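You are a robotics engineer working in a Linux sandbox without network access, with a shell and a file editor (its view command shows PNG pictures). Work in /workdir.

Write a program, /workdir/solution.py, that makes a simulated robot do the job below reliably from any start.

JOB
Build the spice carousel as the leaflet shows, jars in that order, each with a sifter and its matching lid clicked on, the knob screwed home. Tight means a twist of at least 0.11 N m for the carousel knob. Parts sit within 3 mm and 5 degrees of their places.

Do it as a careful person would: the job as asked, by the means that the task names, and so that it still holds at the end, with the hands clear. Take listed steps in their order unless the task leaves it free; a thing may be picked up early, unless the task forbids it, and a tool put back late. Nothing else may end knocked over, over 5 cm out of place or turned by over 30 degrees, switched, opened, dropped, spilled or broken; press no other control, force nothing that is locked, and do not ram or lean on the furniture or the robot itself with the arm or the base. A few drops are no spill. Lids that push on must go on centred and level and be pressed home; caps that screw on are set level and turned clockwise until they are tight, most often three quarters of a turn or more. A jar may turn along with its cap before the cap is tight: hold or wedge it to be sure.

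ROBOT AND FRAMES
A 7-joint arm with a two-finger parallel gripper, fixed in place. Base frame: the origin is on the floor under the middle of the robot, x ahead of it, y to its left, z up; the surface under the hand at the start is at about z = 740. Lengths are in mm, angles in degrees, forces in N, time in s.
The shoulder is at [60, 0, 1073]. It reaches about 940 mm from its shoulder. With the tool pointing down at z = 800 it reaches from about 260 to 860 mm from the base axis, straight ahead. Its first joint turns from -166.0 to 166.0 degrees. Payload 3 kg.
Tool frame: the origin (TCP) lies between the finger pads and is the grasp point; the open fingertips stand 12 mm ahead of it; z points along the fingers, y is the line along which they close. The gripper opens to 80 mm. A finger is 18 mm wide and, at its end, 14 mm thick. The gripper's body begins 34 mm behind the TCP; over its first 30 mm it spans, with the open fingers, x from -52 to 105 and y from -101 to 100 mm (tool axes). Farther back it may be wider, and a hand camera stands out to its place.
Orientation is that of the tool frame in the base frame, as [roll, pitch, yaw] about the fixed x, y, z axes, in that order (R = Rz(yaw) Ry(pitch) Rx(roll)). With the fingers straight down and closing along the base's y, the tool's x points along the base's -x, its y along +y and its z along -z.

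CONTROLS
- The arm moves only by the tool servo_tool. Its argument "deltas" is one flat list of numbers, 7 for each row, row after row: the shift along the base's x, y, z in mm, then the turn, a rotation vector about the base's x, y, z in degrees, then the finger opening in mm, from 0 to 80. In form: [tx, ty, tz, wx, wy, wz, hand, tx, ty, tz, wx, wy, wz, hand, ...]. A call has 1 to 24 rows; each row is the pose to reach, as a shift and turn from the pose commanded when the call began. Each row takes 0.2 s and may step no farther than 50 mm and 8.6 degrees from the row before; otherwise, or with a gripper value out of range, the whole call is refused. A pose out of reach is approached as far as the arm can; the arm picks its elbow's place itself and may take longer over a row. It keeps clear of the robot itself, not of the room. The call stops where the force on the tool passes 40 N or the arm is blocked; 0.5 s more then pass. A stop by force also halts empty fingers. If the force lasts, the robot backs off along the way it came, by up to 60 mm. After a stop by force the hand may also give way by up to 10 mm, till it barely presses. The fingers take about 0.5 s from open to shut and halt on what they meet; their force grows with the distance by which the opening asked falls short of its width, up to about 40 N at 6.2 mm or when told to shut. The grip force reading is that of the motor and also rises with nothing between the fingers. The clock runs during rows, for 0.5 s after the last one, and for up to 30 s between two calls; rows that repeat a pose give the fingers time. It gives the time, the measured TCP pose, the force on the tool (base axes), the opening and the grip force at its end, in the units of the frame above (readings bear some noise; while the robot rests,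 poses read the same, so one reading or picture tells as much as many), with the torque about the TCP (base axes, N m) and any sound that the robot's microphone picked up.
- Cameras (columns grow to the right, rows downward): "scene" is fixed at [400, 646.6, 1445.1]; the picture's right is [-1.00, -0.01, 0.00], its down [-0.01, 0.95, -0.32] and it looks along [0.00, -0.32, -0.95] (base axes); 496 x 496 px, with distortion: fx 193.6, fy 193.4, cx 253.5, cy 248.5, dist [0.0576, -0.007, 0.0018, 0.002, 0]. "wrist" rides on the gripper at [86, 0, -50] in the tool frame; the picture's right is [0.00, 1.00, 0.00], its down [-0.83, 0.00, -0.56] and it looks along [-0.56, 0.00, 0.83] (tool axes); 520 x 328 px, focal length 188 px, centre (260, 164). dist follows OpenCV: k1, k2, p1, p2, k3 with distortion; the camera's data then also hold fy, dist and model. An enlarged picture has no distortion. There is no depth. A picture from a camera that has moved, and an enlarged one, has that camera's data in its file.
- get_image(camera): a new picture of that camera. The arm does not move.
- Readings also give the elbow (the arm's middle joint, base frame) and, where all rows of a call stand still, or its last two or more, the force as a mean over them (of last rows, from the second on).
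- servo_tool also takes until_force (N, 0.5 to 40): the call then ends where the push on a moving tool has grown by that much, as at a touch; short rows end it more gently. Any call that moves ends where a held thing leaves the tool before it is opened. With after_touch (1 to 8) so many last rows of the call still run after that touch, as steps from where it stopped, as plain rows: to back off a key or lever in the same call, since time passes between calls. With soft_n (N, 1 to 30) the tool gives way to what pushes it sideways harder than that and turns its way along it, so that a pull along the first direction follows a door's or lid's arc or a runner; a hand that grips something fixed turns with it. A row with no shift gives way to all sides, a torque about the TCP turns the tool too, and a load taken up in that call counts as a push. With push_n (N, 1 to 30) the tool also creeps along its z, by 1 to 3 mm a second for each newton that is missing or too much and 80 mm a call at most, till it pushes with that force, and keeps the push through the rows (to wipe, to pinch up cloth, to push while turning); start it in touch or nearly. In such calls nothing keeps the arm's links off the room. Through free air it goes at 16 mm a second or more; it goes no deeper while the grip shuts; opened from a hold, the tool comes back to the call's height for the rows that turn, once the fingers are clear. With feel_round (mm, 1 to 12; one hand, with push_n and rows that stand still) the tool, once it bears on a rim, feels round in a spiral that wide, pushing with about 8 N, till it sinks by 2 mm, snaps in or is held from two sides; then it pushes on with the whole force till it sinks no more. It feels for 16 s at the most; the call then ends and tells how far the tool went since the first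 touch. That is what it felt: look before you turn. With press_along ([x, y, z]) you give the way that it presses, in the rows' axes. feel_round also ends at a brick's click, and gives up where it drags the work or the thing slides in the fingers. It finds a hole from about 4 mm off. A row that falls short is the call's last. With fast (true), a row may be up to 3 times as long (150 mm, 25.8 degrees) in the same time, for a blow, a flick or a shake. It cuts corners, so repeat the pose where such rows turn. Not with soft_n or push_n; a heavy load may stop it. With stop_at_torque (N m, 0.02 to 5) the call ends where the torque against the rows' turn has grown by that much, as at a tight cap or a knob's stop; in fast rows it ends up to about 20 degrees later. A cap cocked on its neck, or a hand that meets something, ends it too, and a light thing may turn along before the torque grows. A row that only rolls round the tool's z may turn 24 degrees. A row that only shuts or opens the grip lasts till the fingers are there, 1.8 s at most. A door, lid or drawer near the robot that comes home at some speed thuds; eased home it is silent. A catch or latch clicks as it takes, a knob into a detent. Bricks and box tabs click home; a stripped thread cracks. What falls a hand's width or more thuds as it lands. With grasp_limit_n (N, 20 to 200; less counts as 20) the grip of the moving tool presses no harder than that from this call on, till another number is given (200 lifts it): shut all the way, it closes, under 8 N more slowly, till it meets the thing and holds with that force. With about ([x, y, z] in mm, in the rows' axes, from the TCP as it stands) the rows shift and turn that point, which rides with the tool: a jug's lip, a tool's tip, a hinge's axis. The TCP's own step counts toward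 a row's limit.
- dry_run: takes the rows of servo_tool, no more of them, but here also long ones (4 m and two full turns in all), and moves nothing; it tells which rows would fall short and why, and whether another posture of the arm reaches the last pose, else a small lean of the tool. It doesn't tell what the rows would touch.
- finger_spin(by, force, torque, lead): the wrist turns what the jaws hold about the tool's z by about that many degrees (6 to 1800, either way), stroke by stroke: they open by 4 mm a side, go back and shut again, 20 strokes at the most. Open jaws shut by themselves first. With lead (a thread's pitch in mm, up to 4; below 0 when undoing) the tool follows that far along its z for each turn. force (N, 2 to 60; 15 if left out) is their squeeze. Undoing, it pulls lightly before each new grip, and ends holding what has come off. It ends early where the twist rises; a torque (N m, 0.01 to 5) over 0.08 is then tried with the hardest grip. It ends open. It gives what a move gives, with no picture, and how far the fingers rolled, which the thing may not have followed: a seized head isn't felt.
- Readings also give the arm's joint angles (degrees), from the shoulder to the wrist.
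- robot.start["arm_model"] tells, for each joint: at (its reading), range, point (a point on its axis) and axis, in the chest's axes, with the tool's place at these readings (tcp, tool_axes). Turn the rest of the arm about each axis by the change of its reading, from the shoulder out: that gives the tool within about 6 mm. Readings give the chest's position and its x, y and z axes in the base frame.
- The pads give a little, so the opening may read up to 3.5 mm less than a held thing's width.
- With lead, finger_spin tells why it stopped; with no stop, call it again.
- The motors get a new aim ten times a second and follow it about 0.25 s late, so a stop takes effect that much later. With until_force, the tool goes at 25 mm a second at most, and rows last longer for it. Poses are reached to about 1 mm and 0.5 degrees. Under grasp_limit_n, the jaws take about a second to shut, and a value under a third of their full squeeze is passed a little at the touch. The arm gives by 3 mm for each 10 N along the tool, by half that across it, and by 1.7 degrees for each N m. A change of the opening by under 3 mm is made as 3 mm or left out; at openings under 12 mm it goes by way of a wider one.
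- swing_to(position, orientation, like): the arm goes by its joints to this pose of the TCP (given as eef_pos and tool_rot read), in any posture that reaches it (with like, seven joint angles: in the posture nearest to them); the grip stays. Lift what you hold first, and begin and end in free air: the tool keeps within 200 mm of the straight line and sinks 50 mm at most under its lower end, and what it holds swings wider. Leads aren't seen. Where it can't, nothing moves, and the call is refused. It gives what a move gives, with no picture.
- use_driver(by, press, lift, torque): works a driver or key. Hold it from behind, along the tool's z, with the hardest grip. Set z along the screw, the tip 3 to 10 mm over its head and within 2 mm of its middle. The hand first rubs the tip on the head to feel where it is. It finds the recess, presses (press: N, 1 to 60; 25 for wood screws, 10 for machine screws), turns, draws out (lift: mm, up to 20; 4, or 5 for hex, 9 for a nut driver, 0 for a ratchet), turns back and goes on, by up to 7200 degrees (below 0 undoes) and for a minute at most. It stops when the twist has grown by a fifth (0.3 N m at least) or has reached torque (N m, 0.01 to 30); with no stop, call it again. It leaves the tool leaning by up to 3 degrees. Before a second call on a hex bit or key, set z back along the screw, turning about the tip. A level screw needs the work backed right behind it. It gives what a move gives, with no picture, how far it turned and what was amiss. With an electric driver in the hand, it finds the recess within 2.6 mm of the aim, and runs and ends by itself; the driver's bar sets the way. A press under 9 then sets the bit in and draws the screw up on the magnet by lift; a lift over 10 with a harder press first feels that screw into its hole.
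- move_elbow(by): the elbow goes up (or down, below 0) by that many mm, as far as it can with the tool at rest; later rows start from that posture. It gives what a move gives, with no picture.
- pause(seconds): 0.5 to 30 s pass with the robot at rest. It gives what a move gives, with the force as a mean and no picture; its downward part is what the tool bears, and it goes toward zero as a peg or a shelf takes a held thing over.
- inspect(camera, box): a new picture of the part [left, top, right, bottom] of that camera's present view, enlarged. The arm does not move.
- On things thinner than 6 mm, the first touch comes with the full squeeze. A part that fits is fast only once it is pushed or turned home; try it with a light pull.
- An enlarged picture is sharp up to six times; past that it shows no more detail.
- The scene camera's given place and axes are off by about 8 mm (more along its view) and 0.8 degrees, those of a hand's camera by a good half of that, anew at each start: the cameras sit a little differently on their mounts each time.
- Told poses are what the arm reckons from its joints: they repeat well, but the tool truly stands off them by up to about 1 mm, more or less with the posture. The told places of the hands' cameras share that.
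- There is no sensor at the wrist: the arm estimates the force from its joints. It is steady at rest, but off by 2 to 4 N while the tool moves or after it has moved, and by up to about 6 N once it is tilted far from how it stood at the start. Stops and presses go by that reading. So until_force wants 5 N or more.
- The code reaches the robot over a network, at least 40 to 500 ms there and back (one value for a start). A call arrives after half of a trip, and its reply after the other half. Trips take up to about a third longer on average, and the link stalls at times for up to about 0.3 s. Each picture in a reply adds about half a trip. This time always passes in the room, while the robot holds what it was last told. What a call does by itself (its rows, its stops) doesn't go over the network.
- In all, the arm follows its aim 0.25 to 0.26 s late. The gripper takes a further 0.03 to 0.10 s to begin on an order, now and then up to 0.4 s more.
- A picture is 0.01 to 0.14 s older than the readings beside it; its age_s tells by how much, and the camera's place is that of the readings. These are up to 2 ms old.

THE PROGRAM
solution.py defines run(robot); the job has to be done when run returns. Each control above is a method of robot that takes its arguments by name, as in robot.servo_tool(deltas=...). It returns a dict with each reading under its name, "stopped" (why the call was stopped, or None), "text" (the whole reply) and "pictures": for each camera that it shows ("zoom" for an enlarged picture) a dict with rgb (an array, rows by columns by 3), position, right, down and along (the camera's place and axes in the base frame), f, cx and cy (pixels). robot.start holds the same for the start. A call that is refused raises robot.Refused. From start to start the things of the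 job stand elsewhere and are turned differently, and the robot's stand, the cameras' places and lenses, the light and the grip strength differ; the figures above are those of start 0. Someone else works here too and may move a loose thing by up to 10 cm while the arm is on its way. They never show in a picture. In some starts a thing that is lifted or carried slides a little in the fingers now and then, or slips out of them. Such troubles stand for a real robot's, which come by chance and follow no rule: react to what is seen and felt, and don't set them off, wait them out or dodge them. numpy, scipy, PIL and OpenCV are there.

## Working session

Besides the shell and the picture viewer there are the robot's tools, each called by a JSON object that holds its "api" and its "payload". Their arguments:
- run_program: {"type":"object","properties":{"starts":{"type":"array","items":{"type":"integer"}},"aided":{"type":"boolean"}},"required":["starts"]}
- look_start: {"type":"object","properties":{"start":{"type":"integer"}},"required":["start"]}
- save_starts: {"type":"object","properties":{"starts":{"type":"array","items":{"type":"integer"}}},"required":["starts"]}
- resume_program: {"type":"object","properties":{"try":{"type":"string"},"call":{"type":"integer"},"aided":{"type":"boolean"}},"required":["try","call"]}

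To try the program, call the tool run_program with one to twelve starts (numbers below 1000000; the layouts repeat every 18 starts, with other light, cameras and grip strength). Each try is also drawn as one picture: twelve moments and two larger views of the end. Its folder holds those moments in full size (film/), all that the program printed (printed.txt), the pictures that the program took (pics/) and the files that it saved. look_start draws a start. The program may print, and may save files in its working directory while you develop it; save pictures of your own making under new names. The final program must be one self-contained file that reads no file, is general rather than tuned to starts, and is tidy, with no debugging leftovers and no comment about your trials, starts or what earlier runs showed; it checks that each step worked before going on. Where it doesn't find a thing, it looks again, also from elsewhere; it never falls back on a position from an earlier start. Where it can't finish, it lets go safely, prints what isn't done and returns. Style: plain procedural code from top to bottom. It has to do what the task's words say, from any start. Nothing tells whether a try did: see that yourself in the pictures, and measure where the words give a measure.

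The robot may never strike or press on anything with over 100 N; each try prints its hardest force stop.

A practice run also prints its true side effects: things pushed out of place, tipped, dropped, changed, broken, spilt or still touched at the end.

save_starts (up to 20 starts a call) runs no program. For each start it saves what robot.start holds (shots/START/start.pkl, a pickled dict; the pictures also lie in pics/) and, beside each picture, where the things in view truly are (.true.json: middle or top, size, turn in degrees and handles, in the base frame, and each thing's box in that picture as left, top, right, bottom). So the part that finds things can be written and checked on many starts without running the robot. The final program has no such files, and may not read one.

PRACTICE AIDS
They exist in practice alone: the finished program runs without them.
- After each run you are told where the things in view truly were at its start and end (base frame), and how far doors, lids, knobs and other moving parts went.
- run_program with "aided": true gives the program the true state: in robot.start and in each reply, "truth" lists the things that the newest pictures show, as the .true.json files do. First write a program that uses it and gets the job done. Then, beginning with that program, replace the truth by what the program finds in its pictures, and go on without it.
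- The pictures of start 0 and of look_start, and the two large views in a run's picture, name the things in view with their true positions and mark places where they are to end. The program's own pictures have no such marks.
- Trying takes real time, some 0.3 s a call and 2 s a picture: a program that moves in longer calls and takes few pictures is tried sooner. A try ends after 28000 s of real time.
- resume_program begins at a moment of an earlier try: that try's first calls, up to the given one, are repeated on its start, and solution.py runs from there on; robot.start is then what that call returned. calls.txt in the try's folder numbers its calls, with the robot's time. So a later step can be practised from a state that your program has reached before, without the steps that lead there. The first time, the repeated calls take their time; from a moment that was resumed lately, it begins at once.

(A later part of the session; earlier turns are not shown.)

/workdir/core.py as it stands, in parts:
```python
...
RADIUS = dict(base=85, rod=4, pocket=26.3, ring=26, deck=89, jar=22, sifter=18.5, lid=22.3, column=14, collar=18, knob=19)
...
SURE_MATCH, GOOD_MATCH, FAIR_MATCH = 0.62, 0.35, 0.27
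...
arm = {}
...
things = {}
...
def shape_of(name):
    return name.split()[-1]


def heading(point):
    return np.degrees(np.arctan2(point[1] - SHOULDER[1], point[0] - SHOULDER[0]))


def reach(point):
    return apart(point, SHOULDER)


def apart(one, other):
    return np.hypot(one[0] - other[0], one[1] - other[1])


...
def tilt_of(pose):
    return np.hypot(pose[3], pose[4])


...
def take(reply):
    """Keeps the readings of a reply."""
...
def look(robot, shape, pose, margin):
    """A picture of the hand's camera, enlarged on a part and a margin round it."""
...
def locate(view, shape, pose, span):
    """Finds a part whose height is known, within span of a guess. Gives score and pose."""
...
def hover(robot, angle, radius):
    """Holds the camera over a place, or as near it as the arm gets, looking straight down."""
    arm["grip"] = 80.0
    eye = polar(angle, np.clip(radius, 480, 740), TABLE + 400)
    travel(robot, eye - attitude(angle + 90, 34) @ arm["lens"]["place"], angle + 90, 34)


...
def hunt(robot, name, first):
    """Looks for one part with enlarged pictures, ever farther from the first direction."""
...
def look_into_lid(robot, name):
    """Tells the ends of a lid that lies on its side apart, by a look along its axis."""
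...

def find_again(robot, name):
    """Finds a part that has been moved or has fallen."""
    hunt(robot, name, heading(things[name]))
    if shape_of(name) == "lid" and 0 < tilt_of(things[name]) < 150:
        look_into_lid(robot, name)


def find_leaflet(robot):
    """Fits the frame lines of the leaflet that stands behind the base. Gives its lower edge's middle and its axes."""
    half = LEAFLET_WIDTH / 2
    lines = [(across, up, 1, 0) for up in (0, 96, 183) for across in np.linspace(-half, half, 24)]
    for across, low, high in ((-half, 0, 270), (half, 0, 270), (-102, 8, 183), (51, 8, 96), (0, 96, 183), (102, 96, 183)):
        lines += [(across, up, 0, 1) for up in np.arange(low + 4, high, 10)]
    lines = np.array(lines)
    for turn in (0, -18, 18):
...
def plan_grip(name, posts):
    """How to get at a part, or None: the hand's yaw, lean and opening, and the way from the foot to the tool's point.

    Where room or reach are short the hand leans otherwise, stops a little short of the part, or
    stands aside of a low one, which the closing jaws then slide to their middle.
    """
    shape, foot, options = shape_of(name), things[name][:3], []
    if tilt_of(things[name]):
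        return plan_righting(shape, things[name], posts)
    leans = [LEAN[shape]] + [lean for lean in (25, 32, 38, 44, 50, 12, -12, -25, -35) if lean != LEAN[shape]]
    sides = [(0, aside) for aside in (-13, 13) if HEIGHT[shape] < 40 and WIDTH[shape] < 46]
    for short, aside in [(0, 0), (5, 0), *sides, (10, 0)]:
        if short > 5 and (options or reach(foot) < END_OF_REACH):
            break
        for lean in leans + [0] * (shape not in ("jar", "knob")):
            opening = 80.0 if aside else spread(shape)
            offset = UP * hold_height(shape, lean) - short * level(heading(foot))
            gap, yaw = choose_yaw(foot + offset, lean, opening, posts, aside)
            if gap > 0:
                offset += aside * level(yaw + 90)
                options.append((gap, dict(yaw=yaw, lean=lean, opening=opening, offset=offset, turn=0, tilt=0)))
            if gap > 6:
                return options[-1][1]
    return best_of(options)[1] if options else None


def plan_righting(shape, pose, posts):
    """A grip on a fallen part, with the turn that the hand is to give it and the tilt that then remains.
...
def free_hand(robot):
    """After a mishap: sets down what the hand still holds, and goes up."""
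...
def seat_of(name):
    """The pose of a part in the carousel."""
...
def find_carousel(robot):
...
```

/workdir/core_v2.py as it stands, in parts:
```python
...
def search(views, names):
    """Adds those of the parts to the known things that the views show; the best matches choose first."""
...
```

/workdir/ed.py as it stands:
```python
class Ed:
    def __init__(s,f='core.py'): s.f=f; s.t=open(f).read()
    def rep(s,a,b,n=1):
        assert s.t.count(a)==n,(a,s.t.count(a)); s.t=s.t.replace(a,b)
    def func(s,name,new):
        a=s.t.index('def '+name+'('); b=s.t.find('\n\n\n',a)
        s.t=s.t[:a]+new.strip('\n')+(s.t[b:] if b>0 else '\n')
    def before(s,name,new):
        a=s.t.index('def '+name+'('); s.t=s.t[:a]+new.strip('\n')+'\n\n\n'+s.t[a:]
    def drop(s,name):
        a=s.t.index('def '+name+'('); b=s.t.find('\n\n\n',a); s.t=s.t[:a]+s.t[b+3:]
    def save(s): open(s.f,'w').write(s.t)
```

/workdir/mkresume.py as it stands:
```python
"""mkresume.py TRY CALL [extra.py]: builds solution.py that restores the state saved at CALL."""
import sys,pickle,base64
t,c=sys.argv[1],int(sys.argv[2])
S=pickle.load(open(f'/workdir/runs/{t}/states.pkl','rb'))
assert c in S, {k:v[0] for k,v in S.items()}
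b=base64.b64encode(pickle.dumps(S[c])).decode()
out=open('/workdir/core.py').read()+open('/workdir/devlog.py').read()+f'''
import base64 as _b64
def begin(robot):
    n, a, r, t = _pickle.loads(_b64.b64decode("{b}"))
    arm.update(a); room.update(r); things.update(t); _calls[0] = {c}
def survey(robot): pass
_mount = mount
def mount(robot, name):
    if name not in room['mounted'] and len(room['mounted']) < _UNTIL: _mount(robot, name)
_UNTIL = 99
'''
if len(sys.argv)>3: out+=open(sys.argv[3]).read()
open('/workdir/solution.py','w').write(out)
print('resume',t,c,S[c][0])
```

```bash
cd /workdir && cp core_v5.py solution.py; sed -n '12,400p' runs/061_start103/log.txt | cut -c1-230 | head -110; echo; grep -h "pick .*-35\|pick.*r90" runs/061_*/log.txt | cut -c1-150
```

```text
  52.5 c37      see deck 3 score 0.88 d [0.0, 0.0, -0.0] 
  52.5 c37      see deck 3 score 0.87 d [-0.0, 0.0, 0.0] 
  52.5 c37      see deck 3 score 0.89 d [0.0, -0.0, 0.0] 
  52.5 c37      see deck 3 score 0.86 d [0.0, 0.0, 0.0] 
  52.5 c37   calib [-0.6, -2.88, 1.4, -0.46, -0.08, -0.32, -0.4]
  52.5 c37   found {'base': [594.0, 80.0]}
  64.0 c39      elbow [70.4, 23.1, 32.0, 95.7, -45.1, 80.6, -58.3] -> [70.4, 23.2, 32.0, 95.7, -45.1, 80.5, -58.3] [0.3, 0.2, -0.7]
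  69.8 c42      see base 115 score 0.88 d [0.79, -0.29, 0.0] 
  73.4 c44   leaflet [871.0, 81.0, 740.0] [0.5, -0.0, 0.87]
  73.4 c44   found {'ring': [571.0, 454.0], 'sage jar': [808.0, -392.0], 'paprika jar': [694.0, -427.0], 'turmeric jar': [839.0, -219.0], 'garlic jar': [767.0, -40.0], 'pepper jar': [595.0, -161.0], 'sage sifter': [613.0, -252.0],
  73.4 c44   STATE ring
  73.4 c44   pick ring [571.0, 454.0, 740.0] r683 ('turn 45 lean 38', [0.0, 0.0, 17.0], 0, 0)
  99.2 c47      see ring 20 score 0.77 d [0.46, -0.2, 0.0] 
 100.6 c49      see ring 6 score 0.83 d [0.66, 0.68, 0.0] 
 108.5 c54      held ring score 0.88 d [-0.49, -0.06, -1.25] tilt [0.0, 0.0]
 108.5 c55      see rod 2 score 0.66 d [-0.09, 0.34, 0.0] 
 108.5 c55      see rod 7 score 0.66 d [-0.09, 0.34, 0.0] 
 110.6 c56      ! [594.4, 80.8, 964.1] F [-0.5, 1.4, 2.4] open 3.5 ['stopped in row 2: the held thing left the tool; the commanded pose is now the measured one']
 112.5 c58      over turn 75 lean 37.9 F [-0.5, 1.3, 2.4] open 0.0
 112.5 c58   TROUBLE <run_path>.Trouble: it slipped out ['mount', 'put_on', 'lower'] [595.3, 81.6, 945.8] 0.0
 116.0 c62      see base 115 score 0.80 d [-76.08, 21.4, 0.0] 
 117.3 c64   suspects ring 9 [[609.0, 134.0], [615.0, 104.0], [850.0, 111.0]]
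 124.7 c66      examine ring score 0.00 [592.0, 115.0, 766.0, -6.0, 91.0] tilt 91
 126.5 c68      examine ring score 0.00 [593.0, 106.0, 766.0, -8.0, 91.0] tilt 92
 129.2 c70      examine ring score 0.00 [849.0, 120.0, 766.0, -1.0, 89.0] tilt 89
 132.1 c72   suspects ring 21 [[613.0, 117.0], [605.0, 151.0], [611.0, 133.0]]
 139.6 c74      examine ring score 0.00 [593.0, 114.0, 766.0, -3.0, 91.0] tilt 91
 141.5 c76      examine ring score 0.00 [585.0, 140.0, 766.0, -31.0, 86.0] tilt 92
 143.4 c78      examine ring score 0.00 [593.0, 114.0, 766.0, -3.0, 90.0] tilt 91
 146.4 c80   suspects ring -3 [[841.0, 34.0], [842.0, -43.0], [574.0, 21.0]]
 153.6 c82      examine ring score 0.00 [878.0, 49.0, 766.0, 2.0, -90.0] tilt 90
 155.8 c84      examine ring score 0.00 [878.0, -50.0, 766.0, 1.0, -90.0] tilt 90
 158.7 c86      examine ring score 0.00 [565.0, 20.0, 766.0, -73.0, -43.0] tilt 85
 161.5 c88   suspects ring -15 [[840.0, -116.0], [675.0, -184.0], [685.0, -162.0]]
 168.8 c90      examine ring score 0.00 [877.0, -99.0, 766.0, 2.0, -92.0] tilt 92
 171.0 c92      examine ring score 0.00 [683.0, -166.0, 766.0, 52.0, 71.0] tilt 88
 172.8 c94      examine ring score 0.00 [700.0, -178.0, 766.0, -60.0, -69.0] tilt 91
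 177.1 c96   suspects ring 33 []
 187.1 c98   suspects ring -27 [[747.0, -507.0], [503.0, -217.0]]
 195.5 c100     examine ring score 0.00 [750.0, -547.0, 766.0, -93.0, -2.0] tilt 93
 198.6 c102     examine ring score 0.30 [500.0, -208.0, 766.0, 71.0, -54.0] tilt 90
 204.3 c104  suspects ring 45 [[672.0, 507.0], [625.0, 656.0]]
 211.9 c106     examine ring score 0.31 [685.0, 516.0, 766.0, 91.0, 11.0] tilt 92
 214.7 c108     examine ring score 0.00 [638.0, 666.0, 766.0, -85.0, 1.0] tilt 85
 224.8 c112  suspects ring -39 [[742.0, -521.0], [463.0, -245.0], [641.0, -520.0]]
 232.6 c114     examine ring score 0.00 [755.0, -549.0, 766.0, -91.0, -8.0] tilt 92
 235.7 c116     examine ring score 0.00 [474.0, -233.0, 766.0, -1.0, -90.0] tilt 90
 238.8 c118     examine ring score 0.00 [625.0, -550.0, 766.0, -92.0, -0.0] tilt 92
 248.7 c121  suspects ring 57 [[264.0, 291.0], [263.0, 443.0], [223.0, 355.0]]
 256.0 c123     examine ring score 0.00 [253.0, 297.0, 766.0, 1.0, -77.0] tilt 77
 258.1 c125     examine ring score 0.00 [227.0, 466.0, 766.0, -0.0, 94.0] tilt 94
 260.1 c127     examine ring score 0.00 [249.0, 338.0, 766.0, 1.0, -83.0] tilt 83
 269.3 c130     elbow [-10.8, 22.5, -32.1, 98.0, -23.3, 70.4, -71.1] -> [-10.8, 22.5, -32.1, 98.1, -23.3, 70.3, -71.1] [0.2, 0.2, 0.0]
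 270.1 c131  suspects ring -51 [[345.0, -534.0], [455.0, -534.0], [233.0, -298.0]]
 277.1 c133     elbow [-13.6, 18.6, -35.2, 103.8, -24.3, 69.4, -69.1] -> [-13.6, 18.6, -35.2, 103.8, -24.3, 69.4, -69.1] [0.5, 0.1, -0.2]
 277.9 c134     examine ring score 0.00 [329.0, -552.0, 766.0, -90.0, 9.0] tilt 90
 281.0 c136     elbow [-15.5, 29.0, -31.4, 89.0, -19.8, 72.0, -74.2] -> [-24.4, 27.1, -20.0, 88.6, -25.5, 73.6, -71.1] [0.0, -0.2, 0.4]
 282.1 c137     examine ring score 0.00 [474.0, -550.0, 766.0, -91.0, -0.0] tilt 91
 284.6 c139     examine ring score 0.31 [218.0, -297.0, 766.0, 85.0, 27.0] tilt 90
 293.5 c142     elbow [50.7, 23.6, 36.7, 96.4, -46.6, 81.0, -57.9] -> [61.5, 21.3, 23.5, 96.5, -41.7, 78.4, -60.4] [0.8, 0.2, 0.2]
 294.6 c143  suspects ring 69 [[229.0, 361.0], [235.0, 375.0], [143.0, 371.0]]
 301.6 c145     examine ring score 0.00 [227.0, 366.0, 766.0, 4.0, 91.0] tilt 91
 303.3 c147     elbow [57.0, -4.4, 25.3, 128.2, -33.0, 70.1, -58.4] -> [57.0, -4.4, 25.3, 128.2, -33.0, 70.1, -58.4] [0.0, -0.1, 0.0]
 304.2 c148     examine ring score 0.00 [247.0, 364.0, 766.0, 0.0, -87.0] tilt 87
 306.1 c150     elbow [60.7, -5.2, 29.5, 128.9, -32.6, 68.9, -59.0] -> [60.7, -5.2, 29.5, 128.9, -32.5, 68.9, -59.0] [0.3, 0.0, 0.1]
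 307.0 c151     examine ring score 0.00 [139.0, 369.0, 766.0, -93.0, -0.0] tilt 93
 318.0 c154     elbow [-19.7, 23.7, -36.1, 97.7, -21.0, 70.0, -72.1] -> [-32.5, 21.1, -20.8, 97.3, -27.3, 72.0, -68.2] [-0.3, 0.0, 0.1]
 319.2 c155  suspects ring -63 [[192.0, -404.0], [293.0, -541.0], [241.0, -331.0]]
 325.8 c157     examine ring score 0.00 [189.0, -388.0, 766.0, -70.0, -53.0] tilt 87
 327.9 c159     examine ring score 0.00 [280.0, -556.0, 766.0, -91.0, -6.0] tilt 91
 330.0 c161     examine ring score 0.00 [227.0, -317.0, 766.0, -1.0, 97.0] tilt 97
 339.7 c164     elbow [56.7, 27.0, 45.3, 94.8, -50.6, 84.7, -55.7] -> [64.3, 24.0, 35.2, 95.3, -46.1, 81.7, -57.8] [0.4, -0.2, 0.3]
 340.8 c165  suspects ring 81 [[155.0, 421.0], [144.0, 406.0], [117.0, 442.0]]
 347.7 c167     elbow [56.3, -5.8, 37.4, 129.0, -31.3, 68.2, -60.1] -> [56.3, -5.8, 37.4, 129.0, -31.3, 68.2, -60.1] [0.0, 0.0, 0.1]
 348.5 c168     examine ring score 0.02 [166.0, 404.0, 766.0, -1.0, -90.0] tilt 90
 350.3 c170     elbow [56.7, -5.4, 38.1, 128.7, -32.0, 68.9, -59.2] -> [56.7, -5.4, 38.1, 128.7, -32.0, 68.8, -59.3] [-0.1, 0.0, -0.1]
 351.1 c171     examine ring score 0.00 [149.0, 393.0, 766.0, 61.0, -64.0] tilt 88
 353.0 c173     elbow [58.1, -5.8, 39.4, 128.8, -31.3, 68.7, -60.3] -> [58.1, -5.8, 39.4, 128.8, -31.3, 68.7, -60.4] [0.3, -0.3, 0.2]
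 353.9 c174     examine ring score 0.00 [138.0, 417.0, 766.0, -0.0, -90.0] tilt 90
 364.6 c177     elbow [-30.9, 23.6, -36.8, 98.0, -21.0, 69.9, -72.1] -> [-45.1, 20.8, -20.0, 97.6, -27.9, 72.1, -67.9] [0.1, 0.0, 0.3]
 365.8 c178  suspects ring -75 [[237.0, -424.0], [103.0, -426.0], [269.0, -540.0]]
 373.6 c180     examine ring score 0.00 [243.0, -412.0, 766.0, 0.0, -91.0] tilt 91
 375.8 c182     examine ring score 0.02 [95.0, -415.0, 740.0, 0.0, 0.0] tilt 0
 378.1 c184     examine ring score 0.00 [262.0, -532.0, 766.0, 91.0, 0.0] tilt 91
 388.8 c187     elbow [64.0, 29.6, 51.8, 94.4, -53.9, 86.9, -54.6] -> [81.6, 22.6, 28.6, 95.6, -43.6, 80.1, -59.4] [-0.2, -0.4, 0.9]
 390.2 c188  suspects ring 93 [[66.0, 423.0], [-29.0, 432.0], [-27.0, 464.0]]
 397.4 c190     elbow [75.1, -5.3, 30.7, 129.0, -32.2, 68.4, -59.3] -> [75.1, -5.2, 30.7, 128.9, -32.2, 68.5, -59.3] [-0.2, 0.4, 0.1]
 398.2 c191     examine ring score 0.00 [55.0, 408.0, 766.0, 82.0, -0.0] tilt 82
 400.2 c193     elbow [78.9, -5.2, 35.6, 128.6, -32.3, 69.0, -59.2] -> [78.9, -5.2, 35.5, 128.6, -32.3, 69.0, -59.3] [0.4, 0.1, 0.0]
 401.0 c194     examine ring score 0.00 [-8.0, 420.0, 766.0, 0.0, -89.0] tilt 89
 402.7 c196     elbow [78.5, -5.1, 35.1, 128.5, -31.8, 69.1, -59.6] -> [78.5, -5.2, 35.1, 128.5, -31.8, 69.1, -59.6] [-0.2, -0.1, 0.0]
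 403.6 c197     examine ring score 0.00 [-24.0, 474.0, 766.0, -0.0, 91.0] tilt 91
 417.8 c201     elbow [-31.1, 28.7, -51.6, 98.5, -12.7, 67.8, -77.3] -> [-55.5, 21.1, -21.9, 97.6, -27.3, 71.7, -68.2] [0.0, -0.1, 0.5]
 419.3 c202  suspects ring -87 [[12.0, -425.0], [14.0, -409.0], [73.0, -443.0]]
 426.1 c204     examine ring score 0.00 [-5.0, -421.0, 766.0, -0.0, 91.0] tilt 91
 427.8 c206     examine ring score 0.00 [-4.0, -421.0, 766.0, 0.0, 91.0] tilt 91
 429.8 c208     examine ring score 0.01 [59.0, -449.0, 740.0, 0.0, 0.0] tilt 0
 443.9 c212     elbow [70.2, 33.5, 60.5, 94.5, -58.4, 90.1, -52.5] -> [96.6, 21.6, 24.7, 96.2, -42.0, 78.8, -60.2] [0.4, 0.3, -0.1]
 445.4 c213  suspects ring 105 [[-19.0, 416.0], [-101.0, 412.0], [-117.0, 406.0]]
 454.1 c215     examine ring score 0.00 [-27.0, 413.0, 766.0, -6.0, -90.0] tilt 90
 455.6 c216     SHORT [([-82.2, 462.2, 1048.8], 85, 34), ([-138.0, 439.4, 1049.0], 85, 34)] at [-83.6, 461.5, 1049.0] 85 34 [121.0, -4.1, -2.4, 128.2, -35.1, 70.5, -57.1]
 455.6 c216  TROUBLE <run_path>.Trouble: the move ended early (out of reach) ['run', 'mount', 'find_again', 'hunt', 'hover', 'travel', 'cross', 'follow', 'follow'] [-83.6, 461.5, 1049.0] 80.1
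 458.1 c218  END 0 {'base': [518.5, 101.8]}

 524.7 c261  pick garlic sifter [913.0, -134.0, 740.0] r863 ('turn 38 lean -35', [0.0, 0.0, 22.0], 0, 0)
 515.8 c201  pick garlic jar [648.0, -685.0, 740.0] r903 ('turn 187 lean 38', [-6.5, 7.6, 58.0], 0, 0)
 240.4 c97   pick sage jar [905.0, -321.0, 740.0] r904 None
 240.4 c97   pick sage jar [905.0, -321.0, 740.0] r904 ('turn 188 lean 38', [-9.3, 3.6, 58.0], 0, 0)
 273.2 c110  pick sage jar [905.0, -321.0, 740.0] r904 ('turn 180 lean 38', [-9.3, 3.6, 58.0], 0, 0)
 527.9 c260  pick pepper sifter [905.0, -220.0, 740.0] r873 ('turn 30 lean -35', [0.0, 0.0, 22.0], 0, 0)
 536.1 c263  pick pepper sifter [904.0, -214.0, 740.0] r870 ('turn 30 lean -35', [0.0, 0.0, 22.0], 0, 0)
 523.6 c277  pick pepper sifter [912.0, -134.0, 740.0] r863 ('turn 38 lean -35', [0.0, 0.0, 22.0], 0, 0)
 306.9 c141  pick garlic jar [648.0, -687.0, 740.0] r904 ('turn 188 lean 38', [-6.5, 7.6, 58.0], 0, 0)
 432.7 c261  pick pepper sifter [904.0, -215.0, 740.0] r871 ('turn 30 lean -35', [0.0, 0.0, 22.0], 0, 0)
 225.1 c107  pick sage jar [904.0, -318.0, 740.0] r902 ('turn 0 lean -35', [-9.4, 3.5, 58.0], 0, 0)
 238.5 c113  pick sage jar [904.0, -319.0, 740.0] r902 ('turn 0 lean -35', [-9.4, 3.5, 58.0], 0, 0)
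 247.2 c119  pick sage jar [904.0, -320.0, 740.0] r903 None
 247.2 c119  pick sage jar [904.0, -320.0, 740.0] r903 ('turn 188 lean 38', [-9.4, 3.5, 58.0], 0, 0)
 280.4 c133  pick sage jar [904.0, -320.0, 740.0] r903 ('turn 188 lean 38', [-9.4, 3.5, 58.0], 0, 0)
```

View /workdir/runs/061_start103/film.png

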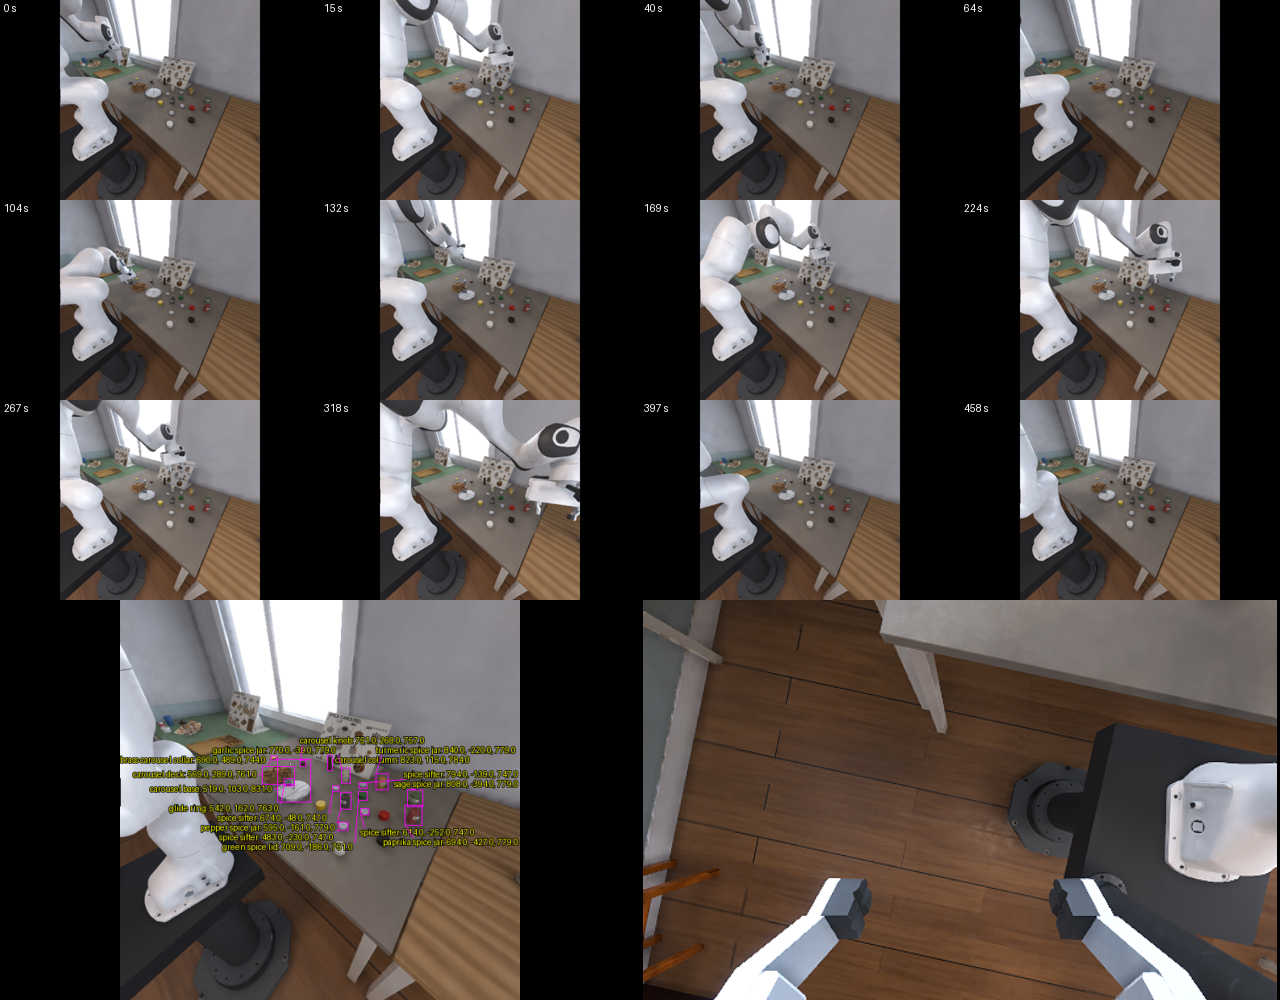

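```bash
cd /workdir && grep -n -A45 "STATE garlic sifter" runs/061_start111/log.txt | cut -c1-230 | head -75
```

```text
149: 524.7 c261  STATE garlic sifter
150- 524.7 c261  pick garlic sifter [913.0, -134.0, 740.0] r863 ('turn 38 lean -35', [0.0, 0.0, 22.0], 0, 0)
151- 532.1 c264     see sifter 20 score 0.90 d [0.66, 1.23, 0.0] 
152- 534.3 c266     see sifter 6 score 0.74 d [0.82, 0.31, 0.0] 
153- 540.2 c269  set_down garlic sifter
154- 542.4 c270     ! [914.7, -132.6, 957.0] F [-0.4, 1.1, 0.7] open 0.0 ['heard: thud', 'stopped in row 5: the held thing left the tool; the commanded pose is now the measured one']
155- 542.4 c270     SHORT [([915.0, -132.4, 962.4], 37, -35), ([791.2, -113.7, 962.4], 15, -35)] at [914.7, -132.6, 957.0] 38 -35 [-20.0, 58.1, 15.1, 56.4, 15.8, 41.4, -53.3]
156- 542.4 c270  TROUBLE <run_path>.Trouble: the move ended early (stopped in row 5: the held thing left the tool; the commanded pose is now the measured one) ['mount', 'put_on', 'fetch', 'set_down', 'travel', 'cross', 'follow', '
157- 549.1 c274     see deck 115 score 0.64 d [0.01, -0.89, 0.27] 
158- 554.0 c276  suspects garlic sifter -9 [[972.0, -73.0], [853.0, -25.0], [966.0, -49.0]]
159- 569.5 c278     examine garlic sifter score 0.90 [972.0, -74.0, 755.0, 0.0, 180.0] tilt 180
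160- 573.1 c280     examine garlic sifter score 0.00 [866.0, -22.0, 758.0, 92.0, 5.0] tilt 92
161- 576.6 c282     examine garlic sifter score 0.00 [951.0, -43.0, 758.0, -86.0, -9.0] tilt 87
162: 576.6 c282  STATE garlic sifter
163- 576.6 c282  pick garlic sifter [972.0, -74.0, 755.0] r915 None
164- 576.6 c282  pick garlic sifter [972.0, -74.0, 755.0] r915 None
165- 576.6 c282  pick garlic sifter [972.0, -74.0, 755.0] r915 None
166- 576.6 c282  pick garlic sifter [972.0, -74.0, 755.0] r915 None
167- 576.6 c282  TROUBLE <run_path>.Trouble: the hand can't get at the garlic sifter ['mount', 'put_on', 'fetch', 'pick', 'make_room'] [800.5, -22.7, 1049.9] 79.9
168- 589.0 c286     see deck 115 score 0.64 d [0.18, 0.33, -0.1] 
169- 593.6 c288  suspects garlic sifter -5 [[965.0, -73.0]]
170- 611.8 c290     examine garlic sifter score 0.92 [972.0, -74.0, 755.0, 0.0, 180.0] tilt 180
171: 611.8 c290  STATE garlic sifter
172- 611.8 c290  pick garlic sifter [972.0, -74.0, 755.0] r915 None
173- 611.8 c290  pick garlic sifter [972.0, -74.0, 755.0] r915 None
174- 611.8 c290  pick garlic sifter [972.0, -74.0, 755.0] r915 None
175- 611.8 c290  pick garlic sifter [972.0, -74.0, 755.0] r915 None
176- 611.8 c290  TROUBLE <run_path>.Trouble: the hand can't get at the garlic sifter ['mount', 'put_on', 'fetch', 'pick', 'make_room'] [800.6, -17.4, 1048.8] 79.9
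177- 625.4 c294     see deck 115 score 0.64 d [-0.07, -0.13, 0.03] 
178- 630.3 c296  suspects garlic sifter -5 [[965.0, -74.0], [853.0, 27.0], [853.0, -11.0]]
179- 648.5 c298     examine garlic sifter score 0.89 [972.0, -74.0, 755.0, 0.0, 180.0] tilt 180
180- 652.3 c300     examine garlic sifter score 0.00 [867.0, 58.0, 758.0, -3.0, 92.0] tilt 92
181- 655.9 c302     examine garlic sifter score 0.00 [868.0, -9.0, 758.0, -0.0, 94.0] tilt 94
182: 655.9 c302  STATE garlic sifter
183- 655.9 c302  pick garlic sifter [972.0, -74.0, 755.0] r915 None
184- 655.9 c302  pick garlic sifter [972.0, -74.0, 755.0] r915 None
185- 655.9 c302  pick garlic sifter [972.0, -74.0, 755.0] r915 None
186- 655.9 c302  pick garlic sifter [972.0, -74.0, 755.0] r915 None
187- 655.9 c302  TROUBLE <run_path>.Trouble: the hand can't get at the garlic sifter ['mount', 'put_on', 'fetch', 'pick', 'make_room'] [800.9, 15.8, 1049.0] 79.9
188- 669.1 c306     see deck 115 score 0.63 d [-0.18, -0.12, -0.02] 
189- 674.1 c308  suspects garlic sifter -5 [[965.0, -76.0], [853.0, 34.0]]
190- 694.0 c310     examine garlic sifter score 0.90 [972.0, -74.0, 755.0, 0.0, 180.0] tilt 180
191- 698.0 c312     examine garlic sifter score 0.00 [847.0, 36.0, 753.0, -0.0, 67.0] tilt 67
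192: 698.0 c312  STATE garlic sifter
193- 698.0 c312  pick garlic sifter [972.0, -74.0, 755.0] r915 None
194- 698.0 c312  pick garlic sifter [972.0, -74.0, 755.0] r915 None
195- 698.0 c312  pick garlic sifter [972.0, -74.0, 755.0] r915 None
196- 698.0 c312  pick garlic sifter [972.0, -74.0, 755.0] r915 None
197- 698.0 c312  TROUBLE <run_path>.Trouble: the hand can't get at the garlic sifter ['mount', 'put_on', 'fetch', 'pick', 'make_room'] [799.5, 42.9, 1049.8] 79.9
198- 712.0 c316     see deck 115 score 0.65 d [-0.31, 0.31, -0.01] 
199- 717.3 c318  suspects garlic sifter -5 [[965.0, -76.0], [853.0, -4.0], [967.0, -50.0]]
200- 738.4 c320     examine garlic sifter score 0.90 [972.0, -74.0, 755.0, 0.0, 180.0] tilt 180
201- 742.0 c322     examine garlic sifter score 0.00 [867.0, -9.0, 758.0, -0.0, 91.0] tilt 91
202- 745.8 c324     examine garlic sifter score 0.59 [974.0, -69.0, 755.0, 0.0, 180.0] tilt 180
203- 745.8 c324  TROUBLE <run_path>.Trouble: the garlic sifter can't be mounted ['run', 'mount'] [800.9, -5.3, 1049.7] 79.9
204- 750.9 c326  END 10 {'base': [569.3, 138.0]}
```

View /workdir/runs/061_start111/film.png

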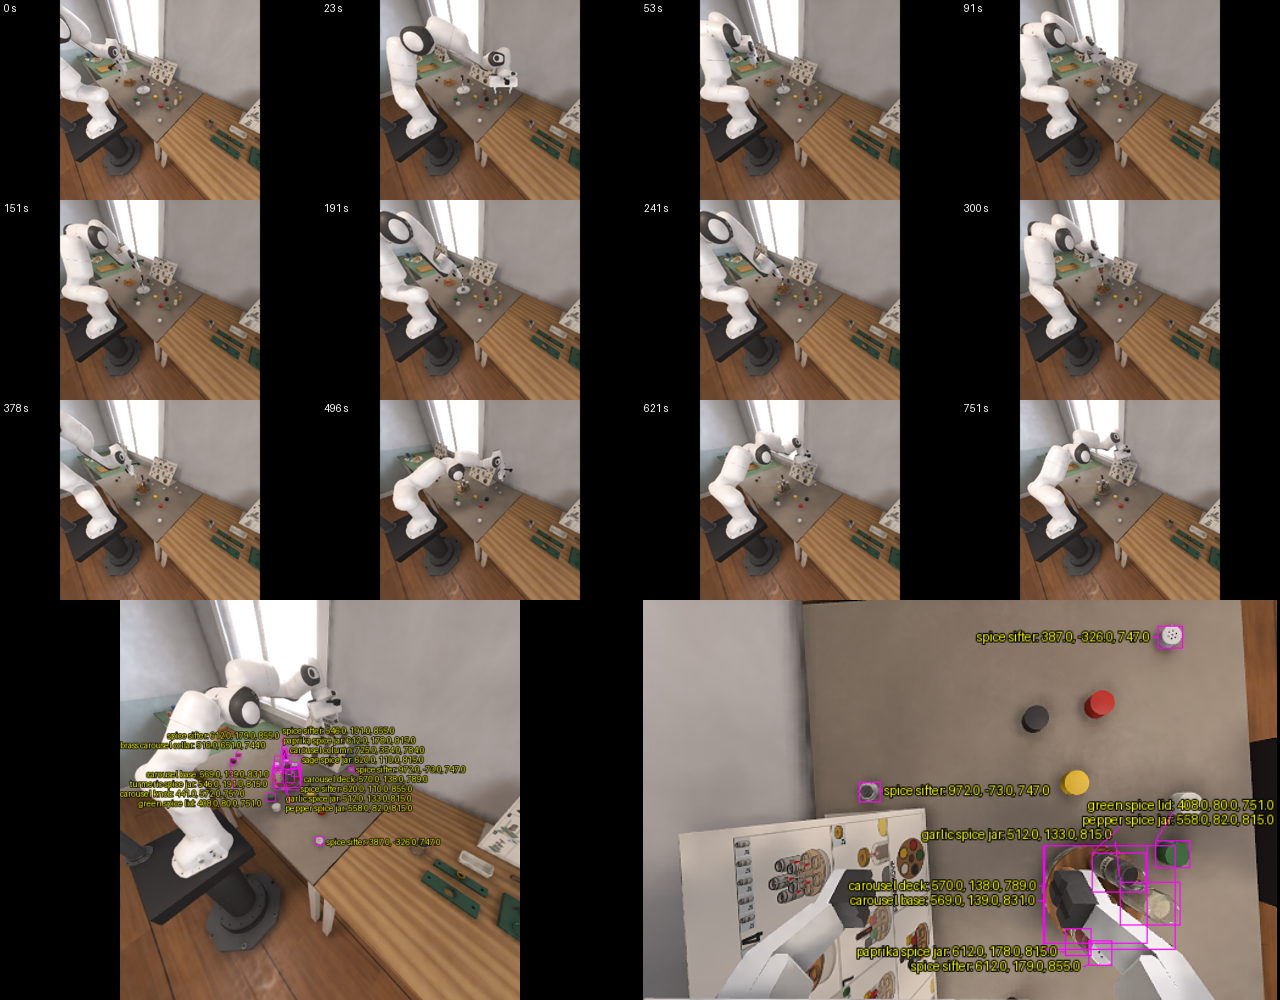

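```bash
cd /workdir
python - <<'E'
import glob,re,os,math
n=0
for d in sorted(glob.glob('runs/0[4-6]*_start*')):
    f=d+'/log.txt'
    if not os.path.exists(f) or d[5:8] not in ('042','050','052','053','057','058','061'): continue
    L=open(f).read().split('\n'); n+=1; base=None; cur=None; pick=None
    ok='END 20' in '\n'.join(L) or 'END 12' in '\n'.join(L)
    for i,l in enumerate(L):
        m=re.search(r"'base': \[([-\d.]+), ([-\d.]+)\]",l)
        if m and base is None: base=tuple(map(float,m.groups()))
        m=re.search(r"pick (.*?) \[([-\d.]+), ([-\d.]+)",l)
        if m: cur=m.group(1); pick=(float(m.group(2)),float(m.group(3)))
        if 'left the tool' in l and ' ! ' in l:
            p=list(map(float,re.search(r'! \[([-\d.]+), ([-\d.]+), ([-\d.]+)',l).groups()))
            nxt=next((re.sub(r'\s+',' ',x)[:75] for x in L[i:] if ' pick ' in x),'')
            print(d[5:],cur,'z%.0f'%p[2],'from pick %.0f'%math.dist(p[:2],pick),'from base %.0f'%math.dist(p[:2],base),'OK' if ok else 'FAIL','|',nxt)
print(n)
E
```

```text
042_start58 paprika lid z959 from pick 95 from base 410 FAIL |  577.9 c364 pick paprika lid [607.0, 219.0, 740.0] r589 ('turn 128 lean 25'
042_start65 paprika jar z929 from pick 1 from base 426 FAIL |  240.6 c114 pick paprika jar [581.0, 27.0, 740.0] r521 ('turn 128 lean 25',
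050_start66 sage jar z939 from pick 2 from base 310 FAIL | 
050_start68 ring z959 from pick 59 from base 221 OK |  106.7 c61 pick ring [754.0, 236.0, 740.0] r733 ('turn 90 lean 38', [0.0, 0
050_start68 deck z797 from pick 1 from base 312 OK |  170.7 c92 pick deck [501.0, 246.0, 740.0] r505 ('turn 82 lean 38', [0.0, 0
050_start71 paprika sifter z966 from pick 297 from base 119 OK |  368.6 c223 pick paprika sifter [648.0, -176.0, 755.0] r614 ('turn 60 lean 
050_start71 garlic lid z958 from pick 60 from base 235 OK |  832.3 c434 pick garlic lid [711.0, -339.0, 762.0] r734 ('turn -82 lean 55'
050_start76 sage jar z930 from pick 1 from base 378 FAIL | 
052_start65 pepper sifter z928 from pick 2 from base 474 OK |  575.1 c284 pick pepper sifter [918.0, 121.0, 740.0] r867 ('turn 172 lean 2
052_start66 deck z797 from pick 0 from base 271 OK |  159.2 c73 pick deck [565.0, 260.0, 740.0] r568 ('turn -75 lean 38', [0.0, 
052_start66 pepper sifter z961 from pick 44 from base 370 OK |  827.0 c375 pick pepper sifter [840.0, -329.0, 755.0] r847 ('turn 52 lean -
052_start66 pepper lid z960 from pick 108 from base 284 OK | 1190.4 c552 pick pepper lid [538.0, -221.0, 762.0] r526 ('turn 90 lean 55',
058_start108 ring z777 from pick 1 from base 196 OK |  159.5 c81 pick ring [307.0, 391.0, 740.0] r463 ('turn 90 lean 38', [0.0, 0
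058_start108 paprika sifter z902 from pick 1 from base 559 OK |  486.9 c277 pick paprika sifter [757.0, -142.0, 740.0] r711 ('turn 90 lean 
058_start108 paprika lid z897 from pick 1 from base 472 OK |  674.0 c400 pick paprika lid [802.0, 63.0, 762.0] r745 ('turn 11 lean -35',
058_start112 paprika lid z961 from pick 390 from base 131 OK |  605.5 c361 pick paprika lid [580.0, 464.0, 740.0] r697 ('turn -22 lean 25'
058_start114 garlic sifter z928 from pick 3 from base 411 OK |  488.8 c271 pick garlic sifter [805.0, 456.0, 740.0] r873 ('turn 188 lean 3
058_start116 sage jar z998 from pick 12 from base 478 OK |  270.3 c109 pick sage jar [323.0, -496.0, 762.0] r561 ('turn -115 lean 55',
061_start103 ring z964 from pick 374 from base 1 FAIL | 
061_start111 garlic sifter z957 from pick 2 from base 439 FAIL |  576.6 c282 pick garlic sifter [972.0, -74.0, 755.0] r915 None
061_start115 sage jar z929 from pick 5 from base 344 OK |  274.9 c106 pick sage jar [674.0, -479.0, 762.0] r779 ('turn 186 lean 25', 
69
```

```bash
cd /workdir && python - <<'E'
from ed import Ed
e=Ed()
e.func('find_again','''
def find_again(robot, name):
    """Finds a part that has been moved or has fallen. The ring may also lie on the bare base."""
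    if name == "ring":
        seat = seat_of(name)
        hover(robot, heading(seat), reach(seat))
        score, pose = locate(look(robot, name, seat, RADIUS["base"]), name, seat, RADIUS["base"])
        if score > SURE_MATCH and apart(pose, seat) < RADIUS["base"]:
            things[name] = pose
            return
    hunt(robot, name, heading(things[name]))
    if shape_of(name) == "lid" and 0 < tilt_of(things[name]) < 150:
        look_into_lid(robot, name)
''')
e.rep('''        return plan_righting(shape, things[name], posts)
    leans =''','''        return plan_righting(shape, things[name], posts)
    posts = posts[posts[:, 3] > foot[2] + 1]
    leans =''')
e.save()
open('x6.py','w').write('''
def survey(robot):
    take(robot.start)
    arm["load"], arm["grip"] = dict(name="ring", foot=np.array([0, 0, 17.0]), spin=0, lean=38, tilt=0), 0.0
    free_hand(robot); find_carousel(robot); find_again(robot, "ring")
_UNTIL = 2
''')
E
python mkresume.py 061_start103 44 x6.py; sed -n 55,63p runs/061_start103/calls.txt
```

```text
resume 061_start103 44 ring
55 109.4 s inspect
56 110.6 s servo_tool
57 111.5 s servo_tool
58 112.5 s servo_tool
59 113.5 s servo_tool
60 114.6 s servo_tool
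61 116.0 s servo_tool
62 116.0 s inspect
63 117.3 s servo_tool
```

{"api": "resume_program", "payload": {"try": "061_start103", "call": 58}}

```text
start 103: the program ran to its end; ended at 192 s after 50 calls; force stops 0; side effects: none; picture: runs/062_start103/film.png
truly, at the start (base frame, mm): carousel base middle [594.0, 80.0, 831.0], turned -89.0 degrees; glide ring middle [572.0, 454.0, 745.0], turned 81.0 degrees; carousel deck middle [569.0, 289.0, 761.0], turned 3.0 degrees; carousel column middle [823.0, 115.0, 784.0], turned 104.0 degrees; brass carousel collar middle [690.0, 489.0, 744.0], turned 128.0 degrees; sage spice jar middle [808.0, -394.0, 779.0], turned -94.0 degrees; spice sifter middle [614.0, -252.0, 747.0], turned 35.0 degrees; paprika spice jar middle [694.0, -427.0, 779.0], turned -11.0 degrees; spice sifter middle [904.0, -215.0, 747.0], turned -8.0 degrees; turmeric spice jar middle [840.0, -220.0, 779.0], turned -19.0 degrees; spice sifter middle [674.0, -48.0, 747.0], turned 53.0 degrees; garlic spice jar middle [770.0, -39.0, 779.0], turned -23.0 degrees; spice sifter middle [794.0, -139.0, 747.0], turned -75.0 degrees; pepper spice jar middle [595.0, -161.0, 779.0], turned -114.0 degrees; spice sifter middle [483.0, -230.0, 747.0], turned -178.0 degrees; carousel knob middle [751.0, 268.0, 757.0], turned 155.0 degrees
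truly, at the end (base frame, mm): carousel base middle [519.0, 103.0, 831.0], turned -96.0 degrees; carousel deck middle [520.0, 103.0, 789.0], turned 2.0 degrees; carousel column middle [823.0, 115.0, 784.0], turned 104.0 degrees; brass carousel collar middle [690.0, 489.0, 744.0], turned 128.0 degrees; sage spice jar middle [808.0, -394.0, 779.0], turned -94.0 degrees; spice sifter middle [614.0, -252.0, 747.0], turned 35.0 degrees; paprika spice jar middle [694.0, -427.0, 779.0], turned -11.0 degrees; turmeric spice jar middle [840.0, -220.0, 779.0], turned -19.0 degrees; spice sifter middle [674.0, -48.0, 747.0], turned 53.0 degrees; garlic spice jar middle [770.0, -39.0, 779.0], turned -23.0 degrees; spice sifter middle [794.0, -139.0, 747.0], turned -75.0 degrees; pepper spice jar middle [595.0, -161.0, 779.0], turned -114.0 degrees; spice sifter middle [483.0, -230.0, 747.0], turned -178.0 degrees; carousel knob middle [751.0, 268.0, 757.0], turned 155.0 degrees; green spice lid middle [709.0, -186.0, 751.0], turned -42.0 degrees; red spice lid middle [644.0, -330.0, 751.0], turned 144.0 degrees
The carousel is built.
```

```bash
cd /workdir && cut -c1-170 runs/062_start103/log.txt; cp core.py solution.py; cp core.py core_v7.py; diff core_v5.py core.py; awk 'length>130' solution.py | wc -l
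```

```text
 112.5 c44   TROUBLE NoneType: None [] [595.4, 81.6, 945.8] 0.0
 116.0 c48      see base 115 score 0.79 d [-75.75, 21.98, 0.0] 
 117.9 c50      see ring 85 score 0.77 d [21.92, 60.37, 0.0] 
 117.9 c50   STATE ring
 117.9 c50   pick ring [541.0, 162.0, 758.0] r508 ('turn 90 lean 38', [0.0, 0.0, 17.0], 0, 0)
 120.8 c53      see ring 20 score 0.78 d [0.91, -0.05, 0.0] 
 122.2 c55      see ring 6 score 0.76 d [0.32, -0.13, 0.0] 
 128.6 c60      held ring score 0.85 d [-0.1, -0.29, -0.96] tilt [0.0, 0.0]
 128.6 c61      see rod 2 score 0.65 d [0.43, 1.22, 0.0] 
 128.6 c61      see rod 7 score 0.65 d [0.43, 1.22, 0.0] 
 132.3 c64      over turn 97 lean 37.8 F [0.6, 0.0, 1.2] open 50.4
 135.1 c65      down left -0.5 foot 166.6 F [0.2, 1.0, 2.6] open 50.4
 140.5 c66      down left 0.6 foot 122.2 F [0.4, 0.3, 0.8] open 50.4
 145.8 c67      down left 0.0 foot 77.2 F [0.1, 0.3, 1.9] open 50.4
 150.1 c71      see ring 9 score 0.74 d [-0.2, -0.35, 0.0] 
 150.1 c71   PLACED ring
 150.1 c71   STATE deck
 150.1 c71   pick deck [568.0, 290.0, 740.0] r585 ('turn 82 lean 38', [0.0, 0.0, 36.0], 0, 0)
 153.8 c74      see deck 20 score 0.86 d [-0.37, -0.4, -0.04] 
 155.9 c76      see deck 6 score 0.81 d [0.55, -0.18, -0.02] 
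 164.4 c81      held deck score 0.69 d [0.14, -0.53, -0.67] tilt [0.0, 0.0]
 164.4 c82      see rod 2 score 0.53 d [0.26, 0.31, 0.0] 
 164.4 c82      see rod 7 score 0.53 d [0.26, 0.31, 0.0] 
 169.3 c85      over turn 98 lean 38.2 F [0.1, 1.8, 0.4] open 26.6
 172.1 c86      down left 0.0 foot 166.8 F [0.5, 1.2, 0.8] open 26.6
 177.4 c87      down left 0.3 foot 122.1 F [0.8, 0.8, 0.6] open 26.6
 182.8 c88      down left -0.3 foot 76.8 F [0.8, 0.4, 0.9] open 26.6
 186.0 c89      down left 0.1 foot 56.3 F [1.4, 1.3, 0.7] open 26.6
 190.5 c93      see deck 9 score 0.79 d [-0.64, -0.42, 0.67] 
 190.5 c93   PLACED deck
 192.3 c94   END 2 {'base': [519.6, 103.5]}
13a14
> END_OF_REACH = 885.0
809c810,817
<     """Finds a part that has been moved or has fallen."""
---
>     """Finds a part that has been moved or has fallen. The ring may also lie on the bare base."""
>     if name == "ring":
>         seat = seat_of(name)
>         hover(robot, heading(seat), reach(seat))
>         score, pose = locate(look(robot, name, seat, RADIUS["base"]), name, seat, RADIUS["base"])
>         if score > SURE_MATCH and apart(pose, seat) < RADIUS["base"]:
>             things[name] = pose
>             return
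944c952,953
<     leans = [LEAN[shape]] + [lean for lean in (25, 32, 38, 44, 50, 12, -12, -25) if lean != LEAN[shape]]
---
>     posts = posts[posts[:, 3] > foot[2] + 1]
>     leans = [LEAN[shape]] + [lean for lean in (25, 32, 38, 44, 50, 12, -12, -25, -35) if lean != LEAN[shape]]
946c955,957
<     for short, aside in [(0, 0), (5, 0)] + sides:
---
>     for short, aside in [(0, 0), (5, 0), *sides, (10, 0)]:
>         if short > 5 and (options or reach(foot) < END_OF_REACH):
>             break
0
```

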